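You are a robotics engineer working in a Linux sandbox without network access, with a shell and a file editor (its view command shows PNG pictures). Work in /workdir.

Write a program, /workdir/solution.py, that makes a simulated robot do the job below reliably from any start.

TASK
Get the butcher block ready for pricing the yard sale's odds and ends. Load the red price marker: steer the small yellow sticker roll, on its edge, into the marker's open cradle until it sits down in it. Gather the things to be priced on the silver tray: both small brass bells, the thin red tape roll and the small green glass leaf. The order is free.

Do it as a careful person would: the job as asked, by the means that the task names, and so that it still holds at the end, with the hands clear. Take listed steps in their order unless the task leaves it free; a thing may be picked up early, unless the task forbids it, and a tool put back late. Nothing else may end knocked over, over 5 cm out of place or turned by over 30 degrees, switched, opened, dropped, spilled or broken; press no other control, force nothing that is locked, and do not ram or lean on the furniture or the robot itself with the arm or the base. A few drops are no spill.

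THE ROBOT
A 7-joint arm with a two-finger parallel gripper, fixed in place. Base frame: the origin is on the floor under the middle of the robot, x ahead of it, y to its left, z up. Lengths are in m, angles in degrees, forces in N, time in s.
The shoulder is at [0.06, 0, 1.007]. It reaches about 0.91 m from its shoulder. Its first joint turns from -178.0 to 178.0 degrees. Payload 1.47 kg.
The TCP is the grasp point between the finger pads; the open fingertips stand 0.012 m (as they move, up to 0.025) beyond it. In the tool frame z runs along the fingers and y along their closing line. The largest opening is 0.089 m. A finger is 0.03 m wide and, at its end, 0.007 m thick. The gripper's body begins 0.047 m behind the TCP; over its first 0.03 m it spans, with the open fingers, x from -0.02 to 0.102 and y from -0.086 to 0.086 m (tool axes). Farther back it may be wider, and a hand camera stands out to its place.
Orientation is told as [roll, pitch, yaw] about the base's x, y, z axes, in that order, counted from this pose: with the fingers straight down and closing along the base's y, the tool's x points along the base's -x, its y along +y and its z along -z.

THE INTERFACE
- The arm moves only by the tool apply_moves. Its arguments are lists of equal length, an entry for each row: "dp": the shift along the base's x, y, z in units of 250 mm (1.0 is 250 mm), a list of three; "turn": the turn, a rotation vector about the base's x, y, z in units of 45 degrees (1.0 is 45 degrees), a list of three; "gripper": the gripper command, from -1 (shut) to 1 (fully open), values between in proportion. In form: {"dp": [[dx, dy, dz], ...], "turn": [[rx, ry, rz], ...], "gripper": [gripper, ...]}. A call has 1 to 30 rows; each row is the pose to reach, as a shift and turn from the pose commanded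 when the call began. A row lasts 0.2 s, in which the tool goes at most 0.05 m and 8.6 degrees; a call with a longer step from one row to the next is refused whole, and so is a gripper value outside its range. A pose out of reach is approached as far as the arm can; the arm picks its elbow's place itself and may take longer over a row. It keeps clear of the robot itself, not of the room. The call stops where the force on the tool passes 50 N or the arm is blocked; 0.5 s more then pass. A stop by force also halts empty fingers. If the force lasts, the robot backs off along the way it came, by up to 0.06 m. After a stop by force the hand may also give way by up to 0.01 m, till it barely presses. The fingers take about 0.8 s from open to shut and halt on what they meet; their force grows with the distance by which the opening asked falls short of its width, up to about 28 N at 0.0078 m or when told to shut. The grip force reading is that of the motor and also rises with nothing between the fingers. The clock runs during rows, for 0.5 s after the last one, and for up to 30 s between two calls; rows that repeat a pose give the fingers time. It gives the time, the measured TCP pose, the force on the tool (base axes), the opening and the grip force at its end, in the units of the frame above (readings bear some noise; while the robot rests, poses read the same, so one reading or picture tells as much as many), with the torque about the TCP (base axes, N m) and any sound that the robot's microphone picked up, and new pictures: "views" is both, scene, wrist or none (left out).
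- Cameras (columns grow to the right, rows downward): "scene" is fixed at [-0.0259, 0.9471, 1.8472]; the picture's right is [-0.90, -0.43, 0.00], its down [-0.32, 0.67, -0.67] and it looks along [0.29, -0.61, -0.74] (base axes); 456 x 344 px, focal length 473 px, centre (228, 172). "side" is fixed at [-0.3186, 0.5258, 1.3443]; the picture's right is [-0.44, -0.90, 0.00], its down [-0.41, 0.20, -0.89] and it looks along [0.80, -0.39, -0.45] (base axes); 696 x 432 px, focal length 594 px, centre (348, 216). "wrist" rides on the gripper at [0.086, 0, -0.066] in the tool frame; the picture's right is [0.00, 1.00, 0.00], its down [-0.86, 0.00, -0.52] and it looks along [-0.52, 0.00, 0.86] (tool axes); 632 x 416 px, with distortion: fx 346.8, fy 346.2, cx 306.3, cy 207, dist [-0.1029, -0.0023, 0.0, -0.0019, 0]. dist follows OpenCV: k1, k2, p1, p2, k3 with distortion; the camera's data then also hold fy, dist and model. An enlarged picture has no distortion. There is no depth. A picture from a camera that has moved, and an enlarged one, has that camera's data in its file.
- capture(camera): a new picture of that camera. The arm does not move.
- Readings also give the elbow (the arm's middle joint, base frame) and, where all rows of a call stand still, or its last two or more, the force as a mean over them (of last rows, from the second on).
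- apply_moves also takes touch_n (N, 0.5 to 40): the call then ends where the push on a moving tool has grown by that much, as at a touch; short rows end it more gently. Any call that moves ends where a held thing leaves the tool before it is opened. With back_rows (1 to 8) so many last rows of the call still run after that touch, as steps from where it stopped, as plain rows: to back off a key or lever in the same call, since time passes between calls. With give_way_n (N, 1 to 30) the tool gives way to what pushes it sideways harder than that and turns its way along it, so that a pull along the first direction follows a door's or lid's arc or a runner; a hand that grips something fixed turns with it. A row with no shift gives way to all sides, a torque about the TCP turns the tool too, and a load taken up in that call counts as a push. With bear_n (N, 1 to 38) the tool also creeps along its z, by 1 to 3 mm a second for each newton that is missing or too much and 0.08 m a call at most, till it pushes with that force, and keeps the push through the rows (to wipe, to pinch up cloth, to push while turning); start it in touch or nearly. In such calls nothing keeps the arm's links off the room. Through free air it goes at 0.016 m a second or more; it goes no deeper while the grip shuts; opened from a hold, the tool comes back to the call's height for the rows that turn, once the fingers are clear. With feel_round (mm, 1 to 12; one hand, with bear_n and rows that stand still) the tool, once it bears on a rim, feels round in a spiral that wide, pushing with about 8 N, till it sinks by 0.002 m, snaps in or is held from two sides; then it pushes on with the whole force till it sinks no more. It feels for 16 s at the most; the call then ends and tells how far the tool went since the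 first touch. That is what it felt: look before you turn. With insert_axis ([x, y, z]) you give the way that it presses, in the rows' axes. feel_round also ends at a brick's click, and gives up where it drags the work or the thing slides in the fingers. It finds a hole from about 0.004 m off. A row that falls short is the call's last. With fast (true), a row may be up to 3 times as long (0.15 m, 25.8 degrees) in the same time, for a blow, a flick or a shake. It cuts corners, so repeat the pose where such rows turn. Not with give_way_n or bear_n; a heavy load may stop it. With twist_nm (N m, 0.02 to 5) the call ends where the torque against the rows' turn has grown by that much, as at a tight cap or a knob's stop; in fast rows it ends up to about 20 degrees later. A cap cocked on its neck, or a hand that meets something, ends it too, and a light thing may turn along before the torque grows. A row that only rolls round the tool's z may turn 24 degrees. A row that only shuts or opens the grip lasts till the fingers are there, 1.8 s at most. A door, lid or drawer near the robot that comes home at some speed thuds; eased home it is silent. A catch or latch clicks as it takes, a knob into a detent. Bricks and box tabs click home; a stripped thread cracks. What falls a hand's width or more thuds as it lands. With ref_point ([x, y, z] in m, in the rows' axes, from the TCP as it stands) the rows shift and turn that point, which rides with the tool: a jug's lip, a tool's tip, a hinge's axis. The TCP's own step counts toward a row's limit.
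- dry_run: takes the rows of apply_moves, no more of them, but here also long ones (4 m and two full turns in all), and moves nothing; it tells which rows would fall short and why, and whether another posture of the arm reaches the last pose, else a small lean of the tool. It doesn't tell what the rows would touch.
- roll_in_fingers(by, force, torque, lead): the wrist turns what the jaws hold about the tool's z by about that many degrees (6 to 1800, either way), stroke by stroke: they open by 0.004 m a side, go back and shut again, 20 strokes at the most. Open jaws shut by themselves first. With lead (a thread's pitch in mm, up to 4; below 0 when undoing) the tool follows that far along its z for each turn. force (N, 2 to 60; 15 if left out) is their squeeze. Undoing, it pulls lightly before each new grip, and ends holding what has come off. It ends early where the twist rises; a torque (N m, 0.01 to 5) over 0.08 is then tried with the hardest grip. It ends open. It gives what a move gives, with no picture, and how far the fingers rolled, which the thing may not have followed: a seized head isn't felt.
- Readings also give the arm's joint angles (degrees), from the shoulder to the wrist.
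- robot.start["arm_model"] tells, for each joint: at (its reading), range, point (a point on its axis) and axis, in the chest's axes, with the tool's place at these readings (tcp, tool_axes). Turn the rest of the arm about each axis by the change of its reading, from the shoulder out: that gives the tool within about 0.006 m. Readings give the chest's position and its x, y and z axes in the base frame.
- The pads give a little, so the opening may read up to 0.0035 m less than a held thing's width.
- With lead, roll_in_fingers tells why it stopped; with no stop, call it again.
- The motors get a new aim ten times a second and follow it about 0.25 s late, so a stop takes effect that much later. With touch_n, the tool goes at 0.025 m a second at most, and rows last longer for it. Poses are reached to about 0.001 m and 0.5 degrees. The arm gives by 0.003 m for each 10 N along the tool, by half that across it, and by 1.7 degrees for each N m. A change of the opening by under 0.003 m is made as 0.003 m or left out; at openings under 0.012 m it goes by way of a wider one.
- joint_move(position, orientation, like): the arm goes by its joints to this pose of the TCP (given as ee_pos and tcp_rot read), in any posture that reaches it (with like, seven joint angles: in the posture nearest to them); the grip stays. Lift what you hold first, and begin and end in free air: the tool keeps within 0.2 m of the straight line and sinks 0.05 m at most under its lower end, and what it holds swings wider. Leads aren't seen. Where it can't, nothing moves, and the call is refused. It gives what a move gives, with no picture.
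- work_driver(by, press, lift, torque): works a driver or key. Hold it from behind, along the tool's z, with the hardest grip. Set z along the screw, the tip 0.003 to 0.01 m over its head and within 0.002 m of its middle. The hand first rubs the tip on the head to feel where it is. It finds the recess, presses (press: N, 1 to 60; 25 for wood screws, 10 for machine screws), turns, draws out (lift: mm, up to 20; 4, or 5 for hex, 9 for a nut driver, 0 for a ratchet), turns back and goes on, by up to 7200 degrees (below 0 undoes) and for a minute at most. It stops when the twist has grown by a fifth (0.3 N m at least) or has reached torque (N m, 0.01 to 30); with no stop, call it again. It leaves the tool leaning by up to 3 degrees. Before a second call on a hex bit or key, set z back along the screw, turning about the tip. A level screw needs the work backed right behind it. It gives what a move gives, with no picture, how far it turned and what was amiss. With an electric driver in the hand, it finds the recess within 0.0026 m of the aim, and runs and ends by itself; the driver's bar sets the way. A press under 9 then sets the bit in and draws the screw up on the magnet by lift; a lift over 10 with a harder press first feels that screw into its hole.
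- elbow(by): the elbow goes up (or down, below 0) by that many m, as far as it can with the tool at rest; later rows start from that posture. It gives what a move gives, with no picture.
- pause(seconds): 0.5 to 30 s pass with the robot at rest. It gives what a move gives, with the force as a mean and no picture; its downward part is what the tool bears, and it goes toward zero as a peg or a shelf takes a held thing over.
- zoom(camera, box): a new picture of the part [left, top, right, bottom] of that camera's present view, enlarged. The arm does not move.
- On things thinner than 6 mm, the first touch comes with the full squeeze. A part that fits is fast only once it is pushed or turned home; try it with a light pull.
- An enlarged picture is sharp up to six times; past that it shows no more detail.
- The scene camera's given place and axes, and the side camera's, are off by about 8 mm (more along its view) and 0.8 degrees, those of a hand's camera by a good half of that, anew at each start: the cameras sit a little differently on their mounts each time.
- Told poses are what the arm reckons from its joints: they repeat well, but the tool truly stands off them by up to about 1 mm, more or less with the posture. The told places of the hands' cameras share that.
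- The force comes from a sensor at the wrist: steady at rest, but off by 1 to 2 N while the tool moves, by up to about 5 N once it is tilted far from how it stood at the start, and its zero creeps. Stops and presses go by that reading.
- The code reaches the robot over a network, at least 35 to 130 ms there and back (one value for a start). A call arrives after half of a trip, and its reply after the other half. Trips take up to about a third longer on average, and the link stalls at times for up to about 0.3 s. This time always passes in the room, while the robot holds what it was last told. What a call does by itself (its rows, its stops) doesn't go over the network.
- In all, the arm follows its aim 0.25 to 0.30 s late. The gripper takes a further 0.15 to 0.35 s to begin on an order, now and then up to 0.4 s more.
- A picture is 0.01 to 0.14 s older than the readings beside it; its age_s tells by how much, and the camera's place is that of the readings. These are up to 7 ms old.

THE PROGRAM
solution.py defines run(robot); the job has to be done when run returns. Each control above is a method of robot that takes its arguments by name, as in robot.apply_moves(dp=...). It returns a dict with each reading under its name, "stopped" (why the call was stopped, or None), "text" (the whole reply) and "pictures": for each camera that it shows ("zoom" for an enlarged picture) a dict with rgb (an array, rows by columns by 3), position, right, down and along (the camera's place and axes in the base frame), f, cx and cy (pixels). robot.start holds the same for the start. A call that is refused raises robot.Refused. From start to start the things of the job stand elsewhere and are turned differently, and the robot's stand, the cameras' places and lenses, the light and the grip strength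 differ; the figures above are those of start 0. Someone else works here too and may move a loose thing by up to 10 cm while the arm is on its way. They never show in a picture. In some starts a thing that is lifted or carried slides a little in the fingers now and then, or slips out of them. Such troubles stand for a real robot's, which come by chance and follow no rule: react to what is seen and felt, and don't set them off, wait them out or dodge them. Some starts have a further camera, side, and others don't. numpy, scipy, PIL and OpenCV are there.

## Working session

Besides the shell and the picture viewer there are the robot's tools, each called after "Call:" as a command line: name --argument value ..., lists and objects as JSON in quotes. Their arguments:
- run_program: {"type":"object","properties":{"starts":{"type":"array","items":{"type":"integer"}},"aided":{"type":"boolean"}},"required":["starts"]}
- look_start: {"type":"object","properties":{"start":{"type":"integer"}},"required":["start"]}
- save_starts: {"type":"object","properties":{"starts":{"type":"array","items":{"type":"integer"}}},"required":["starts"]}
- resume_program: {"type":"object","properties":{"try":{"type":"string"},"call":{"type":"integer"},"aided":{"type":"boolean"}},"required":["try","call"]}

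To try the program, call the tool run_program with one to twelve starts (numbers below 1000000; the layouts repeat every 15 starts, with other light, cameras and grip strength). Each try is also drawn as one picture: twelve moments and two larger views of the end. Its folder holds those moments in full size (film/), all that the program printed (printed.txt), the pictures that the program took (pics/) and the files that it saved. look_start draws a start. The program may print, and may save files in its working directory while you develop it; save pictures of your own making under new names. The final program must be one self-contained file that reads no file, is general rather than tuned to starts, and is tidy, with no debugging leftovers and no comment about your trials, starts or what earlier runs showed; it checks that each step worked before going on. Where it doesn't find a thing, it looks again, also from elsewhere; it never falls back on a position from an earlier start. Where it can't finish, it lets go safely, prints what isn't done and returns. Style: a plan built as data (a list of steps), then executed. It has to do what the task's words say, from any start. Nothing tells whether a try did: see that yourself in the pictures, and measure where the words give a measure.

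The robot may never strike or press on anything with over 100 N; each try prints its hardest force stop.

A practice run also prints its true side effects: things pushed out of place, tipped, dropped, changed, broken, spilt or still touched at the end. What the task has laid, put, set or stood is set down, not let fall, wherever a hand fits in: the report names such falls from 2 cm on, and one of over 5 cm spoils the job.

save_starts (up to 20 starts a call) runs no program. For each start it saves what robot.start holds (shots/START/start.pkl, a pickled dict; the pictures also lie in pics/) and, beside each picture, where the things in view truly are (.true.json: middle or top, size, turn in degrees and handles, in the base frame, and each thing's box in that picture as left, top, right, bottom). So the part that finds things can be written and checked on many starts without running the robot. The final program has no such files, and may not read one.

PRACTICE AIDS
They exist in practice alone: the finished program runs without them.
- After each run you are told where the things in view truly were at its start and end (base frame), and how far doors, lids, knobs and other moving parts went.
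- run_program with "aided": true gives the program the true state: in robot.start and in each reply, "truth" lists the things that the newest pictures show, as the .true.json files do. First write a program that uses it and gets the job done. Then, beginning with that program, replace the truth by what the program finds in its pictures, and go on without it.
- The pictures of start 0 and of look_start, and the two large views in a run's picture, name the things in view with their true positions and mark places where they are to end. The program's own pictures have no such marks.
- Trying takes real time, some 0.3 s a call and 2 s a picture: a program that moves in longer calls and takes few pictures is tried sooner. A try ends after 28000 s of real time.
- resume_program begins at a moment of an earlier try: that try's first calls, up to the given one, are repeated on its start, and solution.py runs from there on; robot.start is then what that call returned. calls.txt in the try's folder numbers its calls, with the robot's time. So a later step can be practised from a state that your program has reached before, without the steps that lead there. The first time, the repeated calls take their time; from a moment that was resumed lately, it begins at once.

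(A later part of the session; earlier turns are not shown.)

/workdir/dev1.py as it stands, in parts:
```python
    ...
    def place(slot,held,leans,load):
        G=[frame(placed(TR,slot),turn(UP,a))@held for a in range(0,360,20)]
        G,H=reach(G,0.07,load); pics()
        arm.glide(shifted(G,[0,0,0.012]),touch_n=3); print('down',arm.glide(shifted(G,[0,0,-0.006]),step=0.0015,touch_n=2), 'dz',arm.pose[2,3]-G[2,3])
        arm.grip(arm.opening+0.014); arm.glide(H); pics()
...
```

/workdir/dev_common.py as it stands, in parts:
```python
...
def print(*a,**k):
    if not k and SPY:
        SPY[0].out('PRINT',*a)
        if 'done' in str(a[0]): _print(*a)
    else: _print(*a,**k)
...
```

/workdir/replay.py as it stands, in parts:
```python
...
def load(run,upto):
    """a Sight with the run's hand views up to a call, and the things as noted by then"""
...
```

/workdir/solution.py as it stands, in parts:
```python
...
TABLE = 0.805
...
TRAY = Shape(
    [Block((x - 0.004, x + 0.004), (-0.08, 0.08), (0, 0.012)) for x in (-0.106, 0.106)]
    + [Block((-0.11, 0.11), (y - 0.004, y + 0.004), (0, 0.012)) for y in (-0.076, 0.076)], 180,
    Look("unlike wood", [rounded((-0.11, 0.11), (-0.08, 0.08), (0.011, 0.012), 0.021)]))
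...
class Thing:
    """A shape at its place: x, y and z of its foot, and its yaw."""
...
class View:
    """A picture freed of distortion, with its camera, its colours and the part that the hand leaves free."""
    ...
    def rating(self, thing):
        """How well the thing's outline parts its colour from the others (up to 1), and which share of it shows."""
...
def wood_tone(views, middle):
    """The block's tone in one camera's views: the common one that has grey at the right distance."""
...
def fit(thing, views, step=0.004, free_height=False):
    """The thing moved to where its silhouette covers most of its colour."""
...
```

Call:
run_program --starts '[601,602,603,604,605,606,607,608,609,610,611,612]'

```text
start 601: the program ran to its end; ended at 308 s after 154 calls; force stops 0; side effects: none; picture: runs/030_start601/film.png
truly, at the start (base frame, m): price sticker roll middle [0.39, 0.26, 0.833], turned 0.0 degrees; price marker cradle top [0.28, 0.229, 0.854], turned 0.0 degrees; electrical tape roll middle [0.347, 0.001, 0.895], turned 0.0 degrees; silver tray middle [0.36, 0.41, 0.811], turned 0.0 degrees; small brass bell middle [0.533, 0.381, 0.819], turned 164.0 degrees; small brass bell middle [0.65, 0.115, 0.819], turned 14.0 degrees; leaf suncatcher middle [0.725, -0.065, 0.812], turned 30.0 degrees; packing tape roll middle [0.345, 0.006, 0.865], turned 40.0 degrees; masking tape roll middle [0.343, 0.004, 0.823], turned 0.0 degrees; wavy table lamp middle [0.528, 0.176, 1.14], turned 0.0 degrees; price marker plunger middle [0.28, 0.16, 0.901], slid to -0.0 (shut 0.0, open 0.014); bird suncatcher middle [0.597, 0.007, 0.812], turned 20.0 degrees; stained glass panel middle [0.575, -0.008, 0.807], turned -4.0 degrees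; price marker middle [0.28, 0.172, 0.842], turned 0.0 degrees; hanging rod middle [0.55, 0.078, 0.809], turned 3.0 degrees
truly, at the end (base frame, m): price sticker roll middle [0.281, 0.232, 0.883], turned 0.0 degrees; price marker cradle top [0.28, 0.229, 0.854], turned 0.0 degrees; electrical tape roll middle [0.41, 0.408, 0.816], turned -122.0 degrees; silver tray middle [0.36, 0.41, 0.811], turned 0.0 degrees; small brass bell middle [0.29, 0.376, 0.824], turned -76.0 degrees; small brass bell middle [0.339, 0.367, 0.824], turned 13.0 degrees; leaf suncatcher middle [0.313, 0.433, 0.812], turned 151.0 degrees; price marker plunger middle [0.28, 0.16, 0.901], slid to -0.0 (shut 0.0, open 0.014); wavy table lamp middle [0.528, 0.176, 1.14], turned 0.0 degrees; price dial middle [0.22, 0.18, 0.847], turned to 0.0 degrees (shut 0.0, open 140.0); price marker middle [0.28, 0.172, 0.842], turned 0.0 degrees
truly, parts that move: price marker plunger slides from 0 (shut) to 14 (open) mm: -0 at the start, -0 to -0 on the way, -0 at the end; price dial turns from 0 (shut) to 140 (open) degrees: 0 at the start, 0 to 0 on the way, 0 at the end
done: the marker is loaded and the things to be priced are on the tray

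start 602: the program ran to its end; ended at 384 s after 161 calls; force stops 0; side effects: none; picture: runs/030_start602/film.png
truly, at the start (base frame, m): price sticker roll middle [0.39, 0.21, 0.833], turned 0.0 degrees; price marker cradle top [0.28, 0.179, 0.854], turned 0.0 degrees; electrical tape roll middle [0.347, -0.049, 0.895], turned 0.0 degrees; silver tray middle [0.36, 0.36, 0.811], turned 0.0 degrees; small brass bell middle [0.697, 0.421, 0.819], turned -140.0 degrees; small brass bell middle [0.65, 0.065, 0.819], turned 14.0 degrees; leaf suncatcher middle [0.725, -0.115, 0.812], turned 30.0 degrees; wavy table lamp middle [0.528, 0.126, 1.14], turned 0.0 degrees; price marker plunger middle [0.28, 0.11, 0.901], slid to -0.0 (shut 0.0, open 0.014); price marker middle [0.28, 0.122, 0.842], turned 0.0 degrees; price dial middle [0.22, 0.13, 0.847], turned to 0.0 degrees (shut 0.0, open 140.0); packing tape roll middle [0.345, -0.044, 0.865], turned 40.0 degrees; masking tape roll middle [0.343, -0.046, 0.823], turned 0.0 degrees; hanging rod middle [0.55, 0.028, 0.809], turned 3.0 degrees; clock box middle [0.649, 0.241, 0.862], turned 62.0 degrees; bird suncatcher middle [0.597, -0.043, 0.812], turned 20.0 degrees
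truly, at the end (base frame, m): price sticker roll middle [0.282, 0.182, 0.883], turned 0.0 degrees; price marker cradle top [0.28, 0.179, 0.854], turned 0.0 degrees; electrical tape roll middle [0.312, 0.362, 0.816], turned -3.0 degrees; silver tray middle [0.36, 0.36, 0.811], turned 0.0 degrees; small brass bell middle [0.43, 0.402, 0.824], turned -35.0 degrees; small brass bell middle [0.381, 0.401, 0.824], turned 179.0 degrees; leaf suncatcher middle [0.413, 0.329, 0.812], turned 120.0 degrees; wavy table lamp middle [0.528, 0.126, 1.14], turned 0.0 degrees; clock box middle [0.649, 0.241, 0.862], turned 62.0 degrees; price marker plunger middle [0.28, 0.11, 0.901], slid to -0.0 (shut 0.0, open 0.014); price marker middle [0.28, 0.122, 0.842], turned 0.0 degrees; price dial middle [0.22, 0.13, 0.847], turned to 0.0 degrees (shut 0.0, open 140.0)
truly, parts that move: price marker plunger slides from 0 (shut) to 14 (open) mm: -0 at the start, -0 to -0 on the way, -0 at the end; price dial turns from 0 (shut) to 140 (open) degrees: 0 at the start, 0 to 0 on the way, 0 at the end
done: the marker is loaded and the things to be priced are on the tray

start 603: the program ran to its end; ended at 347 s after 163 calls; force stops 0; side effects: none; picture: runs/030_start603/film.png
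truly, at the start (base frame, m): price sticker roll middle [0.44, 0.31, 0.833], turned 0.0 degrees; price marker cradle top [0.33, 0.279, 0.854], turned 0.0 degrees; electrical tape roll middle [0.397, 0.051, 0.895], turned 0.0 degrees; silver tray middle [0.382, 0.487, 0.811], turned 5.0 degrees; small brass bell middle [0.569, 0.458, 0.819], turned 115.0 degrees; small brass bell middle [0.7, 0.165, 0.819], turned 14.0 degrees; leaf suncatcher middle [0.775, -0.015, 0.812], turned 30.0 degrees; price dial middle [0.27, 0.23, 0.847], turned to 0.0 degrees (shut 0.0, open 140.0); price marker plunger middle [0.33, 0.21, 0.901], slid to -0.0 (shut 0.0, open 0.014); price marker middle [0.33, 0.222, 0.842], turned 0.0 degrees; wavy table lamp middle [0.578, 0.226, 1.14], turned 0.0 degrees; packing tape roll middle [0.395, 0.056, 0.865], turned 40.0 degrees
truly, at the end (base frame, m): price sticker roll middle [0.331, 0.275, 0.883], turned 0.0 degrees; price marker cradle top [0.33, 0.279, 0.854], turned 0.0 degrees; electrical tape roll middle [0.336, 0.482, 0.816], turned -57.0 degrees; silver tray middle [0.382, 0.487, 0.811], turned 5.0 degrees; small brass bell middle [0.449, 0.535, 0.824], turned 90.0 degrees; small brass bell middle [0.399, 0.529, 0.824], turned -161.0 degrees; leaf suncatcher middle [0.444, 0.462, 0.812], turned 169.0 degrees; price marker plunger middle [0.33, 0.21, 0.901], slid to -0.0 (shut 0.0, open 0.014); price dial middle [0.27, 0.23, 0.847], turned to 0.0 degrees (shut 0.0, open 140.0); price marker middle [0.33, 0.222, 0.842], turned 0.0 degrees; wavy table lamp middle [0.578, 0.226, 1.14], turned 0.0 degrees
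truly, parts that move: price dial turns from 0 (shut) to 140 (open) degrees: 0 at the start, 0 to 0 on the way, 0 at the end; price marker plunger slides from 0 (shut) to 14 (open) mm: -0 at the start, -0 to -0 on the way, -0 at the end
second bell: the fingers met something 10 mm short of their grip on the second bell
done: the marker is loaded and the things to be priced are on the tray

start 604: the program ran to its end; ended at 332 s after 165 calls; force stops 0; side effects: none; picture: runs/030_start604/film.png
truly, at the start (base frame, m): price sticker roll middle [0.39, 0.31, 0.833], turned 0.0 degrees; price marker cradle top [0.28, 0.279, 0.854], turned 0.0 degrees; electrical tape roll middle [0.347, 0.051, 0.895], turned 0.0 degrees; silver tray middle [0.36, 0.46, 0.811], turned 0.0 degrees; small brass bell middle [0.534, 0.452, 0.819], turned 6.0 degrees; small brass bell middle [0.65, 0.165, 0.819], turned 14.0 degrees; leaf suncatcher middle [0.725, -0.015, 0.812], turned 30.0 degrees; price marker plunger middle [0.28, 0.21, 0.901], slid to -0.0 (shut 0.0, open 0.014); price dial middle [0.22, 0.23, 0.847], turned to 0.0 degrees (shut 0.0, open 140.0); price marker middle [0.28, 0.222, 0.842], turned 0.0 degrees; wavy table lamp middle [0.528, 0.226, 1.14], turned 0.0 degrees
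truly, at the end (base frame, m): price sticker roll middle [0.279, 0.275, 0.883], turned 0.0 degrees; price marker cradle top [0.28, 0.279, 0.854], turned 0.0 degrees; electrical tape roll middle [0.312, 0.461, 0.816], turned -46.0 degrees; silver tray middle [0.36, 0.46, 0.811], turned 0.0 degrees; small brass bell middle [0.38, 0.504, 0.824], turned 172.0 degrees; small brass bell middle [0.431, 0.505, 0.824], turned -29.0 degrees; leaf suncatcher middle [0.415, 0.434, 0.812], turned -179.0 degrees; price marker plunger middle [0.28, 0.21, 0.901], slid to -0.0 (shut 0.0, open 0.014); wavy table lamp middle [0.528, 0.226, 1.14], turned 0.0 degrees; price dial middle [0.22, 0.23, 0.847], turned to 0.0 degrees (shut 0.0, open 140.0); price marker middle [0.28, 0.222, 0.842], turned 0.0 degrees; packing tape roll middle [0.345, 0.056, 0.865], turned 40.0 degrees
truly, parts that move: price marker plunger slides from 0 (shut) to 14 (open) mm: -0 at the start, -0 to -0 on the way, -0 at the end; price dial turns from 0 (shut) to 140 (open) degrees: 0 at the start, 0 to 0 on the way, 0 at the end
done: the marker is loaded and the things to be priced are on the tray

start 605: the program ran to its end; ended at 364 s after 154 calls; force stops 0; side effects: none; picture: runs/030_start605/film.png
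truly, at the start (base frame, m): price sticker roll middle [0.39, 0.26, 0.833], turned 0.0 degrees; price marker cradle top [0.28, 0.229, 0.854], turned 0.0 degrees; electrical tape roll middle [0.347, 0.001, 0.895], turned 0.0 degrees; silver tray middle [0.36, 0.41, 0.811], turned 0.0 degrees; small brass bell middle [0.666, 0.437, 0.819], turned -88.0 degrees; small brass bell middle [0.65, 0.115, 0.819], turned 14.0 degrees; leaf suncatcher middle [0.725, -0.065, 0.812], turned 30.0 degrees; wavy table lamp middle [0.528, 0.176, 1.14], turned 0.0 degrees; price marker plunger middle [0.28, 0.16, 0.901], slid to -0.0 (shut 0.0, open 0.014); price marker middle [0.28, 0.172, 0.842], turned 0.0 degrees; price dial middle [0.22, 0.18, 0.847], turned to 0.0 degrees (shut 0.0, open 140.0); packing tape roll middle [0.345, 0.006, 0.865], turned 40.0 degrees; clock box middle [0.649, 0.291, 0.862], turned 62.0 degrees; masking tape roll middle [0.343, 0.004, 0.823], turned 0.0 degrees; hanging rod middle [0.55, 0.078, 0.809], turned 3.0 degrees
truly, at the end (base frame, m): price sticker roll middle [0.281, 0.229, 0.883], turned -1.0 degrees; price marker cradle top [0.28, 0.229, 0.854], turned 0.0 degrees; electrical tape roll middle [0.311, 0.41, 0.816], turned -76.0 degrees; silver tray middle [0.36, 0.41, 0.811], turned 0.0 degrees; small brass bell middle [0.382, 0.446, 0.824], turned -58.0 degrees; small brass bell middle [0.43, 0.454, 0.824], turned -1.0 degrees; leaf suncatcher middle [0.412, 0.384, 0.812], turned 119.0 degrees; price marker plunger middle [0.28, 0.16, 0.901], slid to -0.0 (shut 0.0, open 0.014); wavy table lamp middle [0.528, 0.176, 1.14], turned 0.0 degrees; price dial middle [0.22, 0.18, 0.847], turned to 0.0 degrees (shut 0.0, open 140.0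); price marker middle [0.28, 0.172, 0.842], turned 0.0 degrees
truly, parts that move: price marker plunger slides from 0 (shut) to 14 (open) mm: -0 at the start, -0 to -0 on the way, -0 at the end; price dial turns from 0 (shut) to 140 (open) degrees: 0 at the start, 0 to 0 on the way, 0 at the end
done: the marker is loaded and the things to be priced are on the tray

start 606: the program ran to its end; ended at 473 s after 189 calls; force stops 0; side effects: none; picture: runs/030_start606/film.png
truly, at the start (base frame, m): price sticker roll middle [0.56, 0.01, 0.833], turned -90.0 degrees; price marker cradle top [0.529, 0.12, 0.854], turned -90.0 degrees; electrical tape roll middle [0.302, 0.053, 0.895], turned -90.0 degrees; silver tray middle [0.71, 0.04, 0.811], turned -90.0 degrees; small brass bell middle [0.746, -0.341, 0.819], turned 121.0 degrees; small brass bell middle [0.415, -0.25, 0.819], turned -76.0 degrees; leaf suncatcher middle [0.235, -0.325, 0.812], turned -60.0 degrees; wavy table lamp middle [0.476, -0.128, 1.14], turned -90.0 degrees; packing tape roll middle [0.306, 0.055, 0.865], turned -50.0 degrees; price marker plunger middle [0.46, 0.12, 0.901], slid to -0.0 (shut 0.0, open 0.014)
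truly, at the end (base frame, m): price sticker roll middle [0.53, 0.118, 0.882], turned -90.0 degrees; price marker cradle top [0.529, 0.12, 0.854], turned -90.0 degrees; electrical tape roll middle [0.711, -0.005, 0.816], turned -42.0 degrees; silver tray middle [0.71, 0.04, 0.811], turned -90.0 degrees; small brass bell middle [0.667, 0.059, 0.824], turned 165.0 degrees; small brass bell middle [0.676, 0.108, 0.824], turned -162.0 degrees; leaf suncatcher middle [0.736, 0.087, 0.812], turned 105.0 degrees; price marker plunger middle [0.46, 0.12, 0.901], slid to -0.0 (shut 0.0, open 0.014); price dial middle [0.48, 0.18, 0.847], turned to 0.0 degrees (shut 0.0, open 140.0); price marker middle [0.472, 0.12, 0.842], turned -90.0 degrees; wavy table lamp middle [0.476, -0.128, 1.14], turned -90.0 degrees; packing tape roll middle [0.306, 0.055, 0.865], turned -50.0 degrees; masking tape roll middle [0.304, 0.057, 0.823], turned -90.0 degrees
truly, parts that move: price marker plunger slides from 0 (shut) to 14 (open) mm: -0 at the start, -0 to -0 on the way, -0 at the end; price dial turns from 0 (shut) to 140 (open) degrees: 0 at the start, 0 to 0 on the way, 0 at the end
done: the marker is loaded and the things to be priced are on the tray

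start 607: the program ran to its end; ended at 321 s after 155 calls; force stops 0; side effects: none; picture: runs/030_start607/film.png
truly, at the start (base frame, m): price sticker roll middle [0.39, 0.26, 0.833], turned 0.0 degrees; price marker cradle top [0.28, 0.229, 0.854], turned 0.0 degrees; electrical tape roll middle [0.347, 0.001, 0.895], turned 0.0 degrees; silver tray middle [0.36, 0.41, 0.811], turned 0.0 degrees; small brass bell middle [0.55, 0.471, 0.819], turned -44.0 degrees; small brass bell middle [0.65, 0.115, 0.819], turned 14.0 degrees; leaf suncatcher middle [0.725, -0.065, 0.812], turned 30.0 degrees; price marker plunger middle [0.28, 0.16, 0.901], slid to -0.0 (shut 0.0, open 0.014); price dial middle [0.22, 0.18, 0.847], turned to 0.0 degrees (shut 0.0, open 140.0); price marker middle [0.28, 0.172, 0.842], turned 0.0 degrees; wavy table lamp middle [0.528, 0.176, 1.14], turned 0.0 degrees; packing tape roll middle [0.345, 0.006, 0.865], turned 40.0 degrees; masking tape roll middle [0.343, 0.004, 0.823], turned 0.0 degrees
truly, at the end (base frame, m): price sticker roll middle [0.28, 0.232, 0.883], turned 0.0 degrees; price marker cradle top [0.28, 0.229, 0.854], turned 0.0 degrees; electrical tape roll middle [0.312, 0.409, 0.816], turned -76.0 degrees; silver tray middle [0.36, 0.41, 0.811], turned 0.0 degrees; small brass bell middle [0.38, 0.454, 0.824], turned 121.0 degrees; small brass bell middle [0.43, 0.454, 0.824], turned -1.0 degrees; leaf suncatcher middle [0.414, 0.388, 0.812], turned -120.0 degrees; price marker plunger middle [0.28, 0.16, 0.901], slid to -0.0 (shut 0.0, open 0.014); wavy table lamp middle [0.528, 0.176, 1.14], turned 0.0 degrees; price dial middle [0.22, 0.18, 0.847], turned to 0.0 degrees (shut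 0.0, open 140.0); price marker middle [0.28, 0.172, 0.842], turned 0.0 degrees
truly, parts that move: price marker plunger slides from 0 (shut) to 14 (open) mm: -0 at the start, -0 to -0 on the way, -0 at the end; price dial turns from 0 (shut) to 140 (open) degrees: 0 at the start, 0 to 0 on the way, 0 at the end
done: the marker is loaded and the things to be priced are on the tray

start 608: the program ran to its end; ended at 373 s after 164 calls; force stops 0; side effects: none; picture: runs/030_start608/film.png
truly, at the start (base frame, m): price sticker roll middle [0.39, 0.21, 0.833], turned 0.0 degrees; price marker cradle top [0.28, 0.179, 0.854], turned 0.0 degrees; electrical tape roll middle [0.347, -0.049, 0.895], turned 0.0 degrees; silver tray middle [0.36, 0.36, 0.811], turned 0.0 degrees; small brass bell middle [0.585, 0.431, 0.819], turned 55.0 degrees; small brass bell middle [0.65, 0.065, 0.819], turned 14.0 degrees; leaf suncatcher middle [0.725, -0.115, 0.812], turned 30.0 degrees; wavy table lamp middle [0.528, 0.126, 1.14], turned 0.0 degrees; price marker plunger middle [0.28, 0.11, 0.901], slid to -0.0 (shut 0.0, open 0.014); price dial middle [0.22, 0.13, 0.847], turned to 0.0 degrees (shut 0.0, open 140.0); price marker middle [0.28, 0.122, 0.842], turned 0.0 degrees; packing tape roll middle [0.345, -0.044, 0.865], turned 40.0 degrees; masking tape roll middle [0.343, -0.046, 0.823], turned 0.0 degrees
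truly, at the end (base frame, m): price sticker roll middle [0.28, 0.182, 0.883], turned 0.0 degrees; price marker cradle top [0.28, 0.179, 0.854], turned 0.0 degrees; electrical tape roll middle [0.31, 0.359, 0.816], turned 161.0 degrees; silver tray middle [0.36, 0.36, 0.811], turned 0.0 degrees; small brass bell middle [0.382, 0.397, 0.824], turned -126.0 degrees; small brass bell middle [0.431, 0.404, 0.824], turned -16.0 degrees; leaf suncatcher middle [0.415, 0.331, 0.812], turned 135.0 degrees; wavy table lamp middle [0.528, 0.126, 1.14], turned 0.0 degrees; clock box middle [0.649, 0.241, 0.862], turned 62.0 degrees; price marker plunger middle [0.28, 0.11, 0.901], slid to -0.0 (shut 0.0, open 0.014); price marker middle [0.28, 0.122, 0.842], turned 0.0 degrees; price dial middle [0.22, 0.13, 0.847], turned to 0.0 degrees (shut 0.0, open 140.0)
truly, parts that move: price marker plunger slides from 0 (shut) to 14 (open) mm: -0 at the start, -0 to -0 on the way, -0 at the end; price dial turns from 0 (shut) to 140 (open) degrees: 0 at the start, 0 to 0 on the way, 0 at the end
done: the marker is loaded and the things to be priced are on the tray

start 609: the program ran to its end; ended at 363 s after 159 calls; force stops 0; side effects: none; picture: runs/030_start609/film.png
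truly, at the start (base frame, m): price sticker roll middle [0.39, 0.26, 0.833], turned 0.0 degrees; price marker cradle top [0.28, 0.229, 0.854], turned 0.0 degrees; electrical tape roll middle [0.347, 0.001, 0.895], turned 0.0 degrees; silver tray middle [0.36, 0.41, 0.811], turned 0.0 degrees; small brass bell middle [0.653, 0.425, 0.819], turned 33.0 degrees; small brass bell middle [0.65, 0.115, 0.819], turned 14.0 degrees; leaf suncatcher middle [0.725, -0.065, 0.812], turned 30.0 degrees; wavy table lamp middle [0.528, 0.176, 1.14], turned 0.0 degrees; price marker plunger middle [0.28, 0.16, 0.901], slid to -0.0 (shut 0.0, open 0.014); price dial middle [0.22, 0.18, 0.847], turned to 0.0 degrees (shut 0.0, open 140.0); price marker middle [0.28, 0.172, 0.842], turned 0.0 degrees
truly, at the end (base frame, m): price sticker roll middle [0.281, 0.232, 0.882], turned 0.0 degrees; price marker cradle top [0.28, 0.229, 0.854], turned 0.0 degrees; electrical tape roll middle [0.313, 0.41, 0.816], turned -77.0 degrees; silver tray middle [0.36, 0.41, 0.811], turned 0.0 degrees; small brass bell middle [0.38, 0.446, 0.824], turned 63.0 degrees; small brass bell middle [0.431, 0.454, 0.824], turned -1.0 degrees; leaf suncatcher middle [0.415, 0.38, 0.812], turned 135.0 degrees; price marker plunger middle [0.28, 0.16, 0.901], slid to -0.0 (shut 0.0, open 0.014); wavy table lamp middle [0.528, 0.176, 1.14], turned 0.0 degrees; price dial middle [0.22, 0.18, 0.847], turned to 0.0 degrees (shut 0.0, open 140.0); price marker middle [0.28, 0.172, 0.842], turned 0.0 degrees
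truly, parts that move: price marker plunger slides from 0 (shut) to 14 (open) mm: -0 at the start, -0 to -0 on the way, -0 at the end; price dial turns from 0 (shut) to 140 (open) degrees: 0 at the start, 0 to 0 on the way, 0 at the end
done: the marker is loaded and the things to be priced are on the tray

start 610: the program ran to its end; ended at 347 s after 161 calls; force stops 0; side effects: none; picture: runs/030_start610/film.png
truly, at the start (base frame, m): price sticker roll middle [0.39, 0.21, 0.833], turned 0.0 degrees; price marker cradle top [0.28, 0.179, 0.854], turned 0.0 degrees; electrical tape roll middle [0.347, -0.049, 0.895], turned 0.0 degrees; silver tray middle [0.397, 0.384, 0.811], turned -7.0 degrees; small brass bell middle [0.588, 0.415, 0.819], turned -156.0 degrees; small brass bell middle [0.65, 0.065, 0.819], turned 14.0 degrees; leaf suncatcher middle [0.725, -0.115, 0.812], turned 30.0 degrees; wavy table lamp middle [0.528, 0.126, 1.14], turned 0.0 degrees; packing tape roll middle [0.345, -0.044, 0.865], turned 40.0 degrees; masking tape roll middle [0.343, -0.046, 0.823], turned 0.0 degrees; bird suncatcher middle [0.597, -0.043, 0.812], turned 20.0 degrees; stained glass panel middle [0.575, -0.058, 0.807], turned -4.0 degrees; hanging rod middle [0.55, 0.028, 0.809], turned 3.0 degrees; price marker plunger middle [0.28, 0.11, 0.901], slid to -0.0 (shut 0.0, open 0.014)
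truly, at the end (base frame, m): price sticker roll middle [0.28, 0.182, 0.882], turned 0.0 degrees; price marker cradle top [0.28, 0.179, 0.854], turned 0.0 degrees; electrical tape roll middle [0.446, 0.378, 0.816], turned -140.0 degrees; silver tray middle [0.397, 0.384, 0.811], turned -6.0 degrees; small brass bell middle [0.323, 0.358, 0.824], turned -42.0 degrees; small brass bell middle [0.372, 0.344, 0.824], turned -8.0 degrees; leaf suncatcher middle [0.345, 0.42, 0.812], turned -52.0 degrees; price marker plunger middle [0.28, 0.11, 0.901], slid to -0.0 (shut 0.0, open 0.014); price dial middle [0.22, 0.13, 0.847], turned to 0.0 degrees (shut 0.0, open 140.0); price marker middle [0.28, 0.122, 0.842], turned 0.0 degrees; wavy table lamp middle [0.528, 0.126, 1.14], turned 0.0 degrees
truly, parts that move: price marker plunger slides from 0 (shut) to 14 (open) mm: -0 at the start, -0 to -0 on the way, -0 at the end; price dial turns from 0 (shut) to 140 (open) degrees: 0 at the start, 0 to 0 on the way, 0 at the end
done: the marker is loaded and the things to be priced are on the tray

start 611: the program ran to its end; ended at 332 s after 153 calls; force stops 0; side effects: none; picture: runs/030_start611/film.png
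truly, at the start (base frame, m): price sticker roll middle [0.44, 0.21, 0.833], turned 0.0 degrees; price marker cradle top [0.33, 0.179, 0.854], turned 0.0 degrees; electrical tape roll middle [0.397, -0.049, 0.895], turned 0.0 degrees; silver tray middle [0.41, 0.36, 0.811], turned 0.0 degrees; small brass bell middle [0.641, 0.414, 0.819], turned 30.0 degrees; small brass bell middle [0.7, 0.065, 0.819], turned 14.0 degrees; leaf suncatcher middle [0.775, -0.115, 0.812], turned 30.0 degrees; wavy table lamp middle [0.578, 0.126, 1.14], turned 0.0 degrees; price marker plunger middle [0.33, 0.11, 0.901], slid to -0.0 (shut 0.0, open 0.014); price marker middle [0.33, 0.122, 0.842], turned 0.0 degrees; price dial middle [0.27, 0.13, 0.847], turned to 0.0 degrees (shut 0.0, open 140.0); packing tape roll middle [0.395, -0.044, 0.865], turned 40.0 degrees; masking tape roll middle [0.393, -0.046, 0.823], turned 0.0 degrees; hanging rod middle [0.6, 0.028, 0.809], turned 3.0 degrees; clock box middle [0.699, 0.241, 0.862], turned 62.0 degrees
truly, at the end (base frame, m): price sticker roll middle [0.331, 0.182, 0.883], turned 0.0 degrees; price marker cradle top [0.33, 0.179, 0.854], turned 0.0 degrees; electrical tape roll middle [0.362, 0.362, 0.816], turned 180.0 degrees; silver tray middle [0.41, 0.36, 0.811], turned 0.0 degrees; small brass bell middle [0.478, 0.396, 0.824], turned 90.0 degrees; small brass bell middle [0.43, 0.395, 0.824], turned -106.0 degrees; leaf suncatcher middle [0.458, 0.331, 0.812], turned 45.0 degrees; price marker plunger middle [0.33, 0.11, 0.901], slid to -0.0 (shut 0.0, open 0.014); wavy table lamp middle [0.578, 0.126, 1.14], turned 0.0 degrees; price dial middle [0.27, 0.13, 0.847], turned to 0.0 degrees (shut 0.0, open 140.0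); price marker middle [0.33, 0.122, 0.842], turned 0.0 degrees
truly, parts that move: price marker plunger slides from 0 (shut) to 14 (open) mm: -0 at the start, -0 to -0 on the way, -0 at the end; price dial turns from 0 (shut) to 140 (open) degrees: 0 at the start, 0 to 0 on the way, 0 at the end
done: the marker is loaded and the things to be priced are on the tray

start 612: the program ran to its end; ended at 351 s after 158 calls; force stops 0; side effects: none; picture: runs/030_start612/film.png
truly, at the start (base frame, m): price sticker roll middle [0.39, 0.21, 0.833], turned 0.0 degrees; price marker cradle top [0.28, 0.179, 0.854], turned 0.0 degrees; electrical tape roll middle [0.347, -0.049, 0.895], turned 0.0 degrees; silver tray middle [0.36, 0.36, 0.811], turned 0.0 degrees; small brass bell middle [0.531, 0.358, 0.819], turned 96.0 degrees; small brass bell middle [0.65, 0.065, 0.819], turned 14.0 degrees; leaf suncatcher middle [0.725, -0.115, 0.812], turned 30.0 degrees; wavy table lamp middle [0.528, 0.126, 1.14], turned 0.0 degrees; price marker plunger middle [0.28, 0.11, 0.901], slid to -0.0 (shut 0.0, open 0.014); price marker middle [0.28, 0.122, 0.842], turned 0.0 degrees; price dial middle [0.22, 0.13, 0.847], turned to 0.0 degrees (shut 0.0, open 140.0); packing tape roll middle [0.345, -0.044, 0.865], turned 40.0 degrees; masking tape roll middle [0.343, -0.046, 0.823], turned 0.0 degrees; hanging rod middle [0.55, 0.028, 0.809], turned 3.0 degrees
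truly, at the end (base frame, m): price sticker roll middle [0.279, 0.182, 0.883], turned 0.0 degrees; price marker cradle top [0.28, 0.179, 0.854], turned 0.0 degrees; electrical tape roll middle [0.312, 0.362, 0.816], turned -3.0 degrees; silver tray middle [0.36, 0.36, 0.811], turned 0.0 degrees; small brass bell middle [0.372, 0.404, 0.824], turned 111.0 degrees; small brass bell middle [0.431, 0.404, 0.824], turned -16.0 degrees; leaf suncatcher middle [0.41, 0.33, 0.812], turned 76.0 degrees; wavy table lamp middle [0.528, 0.126, 1.14], turned 0.0 degrees; clock box middle [0.649, 0.241, 0.862], turned 62.0 degrees; price marker plunger middle [0.28, 0.11, 0.901], slid to -0.0 (shut 0.0, open 0.014); price marker middle [0.28, 0.122, 0.842], turned 0.0 degrees; price dial middle [0.22, 0.13, 0.847], turned to 0.0 degrees (shut 0.0, open 140.0)
truly, parts that move: price marker plunger slides from 0 (shut) to 14 (open) mm: -0 at the start, -0 to -0 on the way, -0 at the end; price dial turns from 0 (shut) to 140 (open) degrees: 0 at the start, 0 to 0 on the way, 0 at the end
done: the marker is loaded and the things to be priced are on the tray
```

```bash
cd /workdir && cp solution.py v/final_030.py && md5sum solution.py && grep -l "leant\|thud\|left the tool" runs/030_*/calls.txt; python3 - <<'E'
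import cv2,glob,numpy as np
ims=[]
for d in sorted(glob.glob('/workdir/runs/030_*')):
    im=cv2.imread(d+'/film.png'); h,w=im.shape[:2]
    im=cv2.resize(im[h-400:,:w//2],(380,238),interpolation=cv2.INTER_AREA); cv2.putText(im,d[-3:],(4,232),0,0.6,(0,255,255),2); ims.append(im)
cv2.imwrite('/workdir/v/a.png',np.vstack([np.hstack(ims[i:i+4]) for i in (0,4,8)]))
E
```

```text
0d5b6e0b8924d3cb7c2904c4231353c6  solution.py
```

View /workdir/v/a.png

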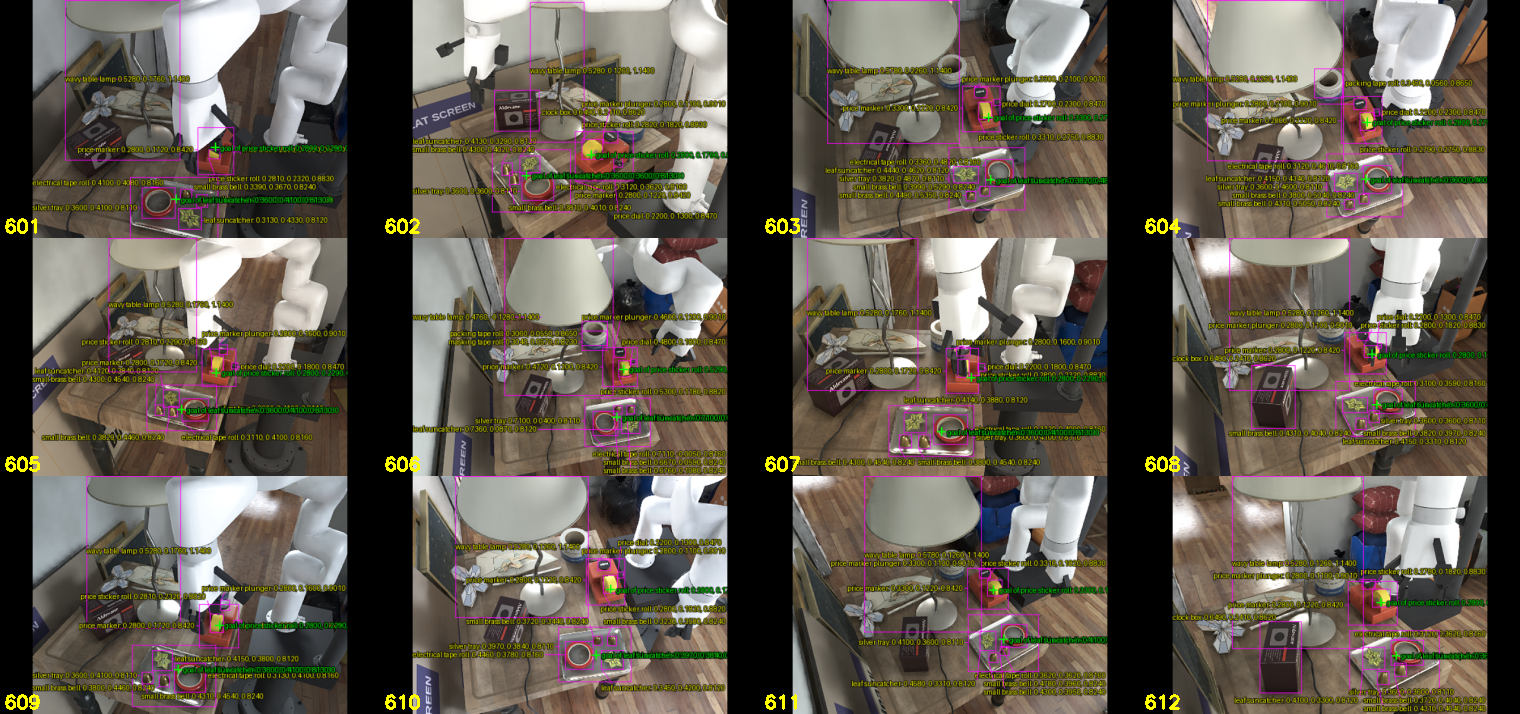

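Call:
run_program --starts '[613,614,615]'

```text
start 613: the program ran to its end; ended at 384 s after 179 calls; force stops 0; side effects: none; picture: runs/031_start613/film.png
truly, at the start (base frame, m): price sticker roll middle [0.44, 0.26, 0.833], turned 0.0 degrees; price marker cradle top [0.33, 0.229, 0.854], turned 0.0 degrees; electrical tape roll middle [0.397, 0.001, 0.895], turned 0.0 degrees; silver tray middle [0.41, 0.41, 0.811], turned 0.0 degrees; small brass bell middle [0.563, 0.441, 0.819], turned -51.0 degrees; small brass bell middle [0.7, 0.115, 0.819], turned 14.0 degrees; leaf suncatcher middle [0.775, -0.065, 0.812], turned 30.0 degrees; wavy table lamp middle [0.578, 0.176, 1.14], turned 0.0 degrees; packing tape roll middle [0.395, 0.006, 0.865], turned 40.0 degrees; price marker plunger middle [0.33, 0.16, 0.901], slid to -0.0 (shut 0.0, open 0.014); masking tape roll middle [0.393, 0.004, 0.823], turned 0.0 degrees; hanging rod middle [0.6, 0.078, 0.809], turned 3.0 degrees; bird suncatcher middle [0.647, 0.007, 0.812], turned 20.0 degrees; stained glass panel middle [0.625, -0.008, 0.807], turned -4.0 degrees; price marker middle [0.33, 0.172, 0.842], turned 0.0 degrees; price dial middle [0.27, 0.18, 0.847], turned to 0.0 degrees (shut 0.0, open 140.0)
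truly, at the end (base frame, m): price sticker roll middle [0.331, 0.232, 0.883], turned 0.0 degrees; price marker cradle top [0.33, 0.229, 0.854], turned 0.0 degrees; electrical tape roll middle [0.385, 0.388, 0.816], turned -63.0 degrees; silver tray middle [0.43, 0.387, 0.811], turned 0.0 degrees; small brass bell middle [0.501, 0.43, 0.824], turned 54.0 degrees; small brass bell middle [0.451, 0.43, 0.824], turned -166.0 degrees; leaf suncatcher middle [0.48, 0.357, 0.812], turned 75.0 degrees; price marker plunger middle [0.33, 0.16, 0.901], slid to -0.0 (shut 0.0, open 0.014); wavy table lamp middle [0.578, 0.176, 1.14], turned 0.0 degrees; price marker middle [0.33, 0.172, 0.842], turned 0.0 degrees; price dial middle [0.27, 0.18, 0.847], turned to 0.0 degrees (shut 0.0, open 140.0); clock box middle [0.699, 0.291, 0.862], turned 62.0 degrees
truly, parts that move: price marker plunger slides from 0 (shut) to 14 (open) mm: -0 at the start, -0 to -0 on the way, -0 at the end; price dial turns from 0 (shut) to 140 (open) degrees: 0 at the start, 0 to 0 on the way, 0 at the end
first bell: the fingers met something 10 mm short of their grip on the first bell
first bell: the fingers met something 12 mm short of their grip on the first bell
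done: the marker is loaded and the things to be priced are on the tray

start 614: the program ran to its end; ended at 328 s after 162 calls; force stops 0; side effects: none; picture: runs/031_start614/film.png
truly, at the start (base frame, m): price sticker roll middle [0.44, 0.26, 0.833], turned 0.0 degrees; price marker cradle top [0.33, 0.229, 0.854], turned 0.0 degrees; electrical tape roll middle [0.397, 0.001, 0.895], turned 0.0 degrees; silver tray middle [0.465, 0.446, 0.811], turned -178.0 degrees; small brass bell middle [0.723, 0.444, 0.819], turned 106.0 degrees; small brass bell middle [0.7, 0.115, 0.819], turned 14.0 degrees; leaf suncatcher middle [0.775, -0.065, 0.812], turned 30.0 degrees; wavy table lamp middle [0.578, 0.176, 1.14], turned 0.0 degrees; price marker plunger middle [0.33, 0.16, 0.901], slid to -0.0 (shut 0.0, open 0.014); price dial middle [0.27, 0.18, 0.847], turned to 0.0 degrees (shut 0.0, open 140.0); price marker middle [0.33, 0.172, 0.842], turned 0.0 degrees; packing tape roll middle [0.395, 0.006, 0.865], turned 40.0 degrees
truly, at the end (base frame, m): price sticker roll middle [0.331, 0.226, 0.883], turned 0.0 degrees; price marker cradle top [0.33, 0.229, 0.854], turned 0.0 degrees; electrical tape roll middle [0.417, 0.442, 0.816], turned -75.0 degrees; silver tray middle [0.465, 0.446, 0.811], turned -178.0 degrees; small brass bell middle [0.533, 0.49, 0.824], turned 79.0 degrees; small brass bell middle [0.482, 0.489, 0.824], turned 151.0 degrees; leaf suncatcher middle [0.524, 0.419, 0.812], turned 168.0 degrees; price marker plunger middle [0.33, 0.16, 0.901], slid to -0.0 (shut 0.0, open 0.014); price dial middle [0.27, 0.18, 0.847], turned to 0.0 degrees (shut 0.0, open 140.0); price marker middle [0.33, 0.172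, 0.842], turned 0.0 degrees; wavy table lamp middle [0.578, 0.176, 1.14], turned 0.0 degrees
truly, parts that move: price marker plunger slides from 0 (shut) to 14 (open) mm: -0 at the start, -0 to -0 on the way, -0 at the end; price dial turns from 0 (shut) to 140 (open) degrees: 0 at the start, 0 to 0 on the way, 0 at the end
done: the marker is loaded and the things to be priced are on the tray

start 615: the program ran to its end; ended at 324 s after 155 calls; force stops 0; side effects: none; picture: runs/031_start615/film.png
truly, at the start (base frame, m): price sticker roll middle [0.39, 0.26, 0.833], turned 0.0 degrees; price marker cradle top [0.28, 0.229, 0.854], turned 0.0 degrees; electrical tape roll middle [0.347, 0.001, 0.895], turned 0.0 degrees; silver tray middle [0.36, 0.41, 0.811], turned 0.0 degrees; small brass bell middle [0.514, 0.438, 0.819], turned 42.0 degrees; small brass bell middle [0.65, 0.115, 0.819], turned 14.0 degrees; leaf suncatcher middle [0.725, -0.065, 0.812], turned 30.0 degrees; wavy table lamp middle [0.528, 0.176, 1.14], turned 0.0 degrees; price marker plunger middle [0.28, 0.16, 0.901], slid to -0.0 (shut 0.0, open 0.014); price marker middle [0.28, 0.172, 0.842], turned 0.0 degrees; price dial middle [0.22, 0.18, 0.847], turned to 0.0 degrees (shut 0.0, open 140.0); clock box middle [0.649, 0.291, 0.862], turned 62.0 degrees
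truly, at the end (base frame, m): price sticker roll middle [0.281, 0.232, 0.883], turned 0.0 degrees; price marker cradle top [0.28, 0.229, 0.854], turned 0.0 degrees; electrical tape roll middle [0.312, 0.409, 0.816], turned -76.0 degrees; silver tray middle [0.36, 0.41, 0.811], turned 0.0 degrees; small brass bell middle [0.431, 0.453, 0.824], turned 147.0 degrees; small brass bell middle [0.382, 0.454, 0.824], turned -16.0 degrees; leaf suncatcher middle [0.413, 0.386, 0.812], turned -121.0 degrees; price marker plunger middle [0.28, 0.16, 0.901], slid to -0.0 (shut 0.0, open 0.014); wavy table lamp middle [0.528, 0.176, 1.14], turned 0.0 degrees; price dial middle [0.22, 0.18, 0.847], turned to 0.0 degrees (shut 0.0, open 140.0); price marker middle [0.28, 0.172, 0.842], turned 0.0 degrees
truly, parts that move: price marker plunger slides from 0 (shut) to 14 (open) mm: -0 at the start, -0 to -0 on the way, -0 at the end; price dial turns from 0 (shut) to 140 (open) degrees: 0 at the start, 0 to 0 on the way, 0 at the end
done: the marker is loaded and the things to be priced are on the tray
```

```bash
cd /workdir && md5sum solution.py && head -3 runs/031_start613/calls.txt | cut -c1-200; python3 - <<'E'
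import glob,json,cv2,numpy as np
from solution import *
V=[]
for f in sorted(glob.glob('runs/031_start613/pics/*wrist.png')):
    j=json.load(open(f[:-4]+'.json')); j=j.get('camera',j) if isinstance(j.get('camera'),dict) else j
    try: V.append((f.split('/')[-1][:3],View(dict(j,rgb=cv2.imread(f)[...,::-1]))))
    except Exception as e: print(f,e,list(j)); break
w=wood_tone([v for _,v in V[:5]],np.array([0.578,0.176,TABLE]))
for n,v in V[:16]:
    v.wood=w
    a,b=(v.rating(Thing(TRAY,(*p,TABLE,0))) for p in ((0.41,0.41),(0.43,0.387)))
    print(n,'cam',v.camera[:3,3].round(2),'old %.2f new %.2f share %.2f'%(a[0],b[0],a[1]))
E
```

```text
0d5b6e0b8924d3cb7c2904c4231353c6  solution.py
1 1.7 s apply_moves
2 4.8 s joint_move
3 6.0 s joint_move
runs/031_start613/pics/000_wrist.png OpenCV(4.12.0) :-1: error: (-5:Bad argument) in function 'undistort'
> Overload resolution failed:
>  - distCoeffs is not a numpy array, neither a scalar
>  - Expected Ptr<cv::UMat> for argument 'distCoeffs'
 ['position', 'right', 'down', 'along', 'f', 'cx', 'cy', 'fy', 'dist', 'model', 'age_s']Traceback (most recent call last):
  File "<stdin>", line 8, in <module>
  File "/workdir/solution.py", line 703, in wood_tone
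    tones = np.vstack([view.sample(view.tones(), points)[view.sample(view.free, points) > 0.99] for view in views])
    return _nx.concatenate(arrs, 0, dtype=dtype, casting=casting)
           ~~~~~~~~~~~~~~~^^^^^^^^^^^^^^^^^^^^^^^^^^^^^^^^^^^^^^^
ValueError: need at least one array to concatenate
```

```bash
cd /workdir && python3 - <<'E'
import glob,json,cv2,numpy as np
from solution import *
V=[]
for f in sorted(glob.glob('runs/031_start613/pics/*wrist.png')):
    j=json.load(open(f[:-4]+'.json'))
    V.append((f.split('/')[-1][:3],View(dict(j,dist=np.array(j['dist']),rgb=cv2.imread(f)[...,::-1]))))
w=wood_tone([v for _,v in V[:5]],np.array([0.578,0.176,TABLE]))
for n,v in V[:14]:
    v.wood=w
    if v.rating(Thing(TRAY,(0.42,0.4,TABLE,0)))[1]>0.3:
        print(n,'cam',v.camera[:3,3].round(2),'tray',fit(Thing(TRAY,(0.42,0.4,TABLE,0)),[v]).place[:2].round(3))
E
sed -n '20,62p' runs/031_start613/calls.txt | awk '{printf "%s:%s ",$1,substr($4,1,3)}'
```

```text
022 cam [0.33 0.31 1.24] tray [0.407 0.413]
028 cam [0.62 0.4  1.24] tray [0.413 0.403]
037 cam [0.44 0.15 0.98] tray [0.409 0.415]
048 cam [0.33 0.15 1.05] tray [0.412 0.41 ]
055 cam [0.33 0.15 1.05] tray [0.412 0.41 ]
065 cam [0.63 0.5  0.95] tray [0.428 0.386]
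075 cam [0.58 0.53 0.95] tray [0.429 0.385]
088 cam [0.64 0.42 0.98] tray [0.427 0.39 ]
098 cam [0.48 0.37 0.97] tray [0.431 0.391]
101 cam [0.36 0.42 1.24] tray [0.424 0.39 ]
105 cam [0.18 0.54 1.16] tray [0.435 0.385]
20:joi 21:joi 22:cap 23:app 24:joi 25:joi 26:joi 27:joi 28:joi 29:cap 30:app 31:app 32:app 33:app 34:app 35:joi 36:joi 37:cap 38:app 39:app 40:app 41:app 42:app 43:cap 44:app 45:joi 46:joi 47:joi 48:joi 49:joi 50:cap 51:app 52:app 53:app 54:app 55:app 56:app 57:joi 58:cap 59:app 60:app 61:app 62:app 
```

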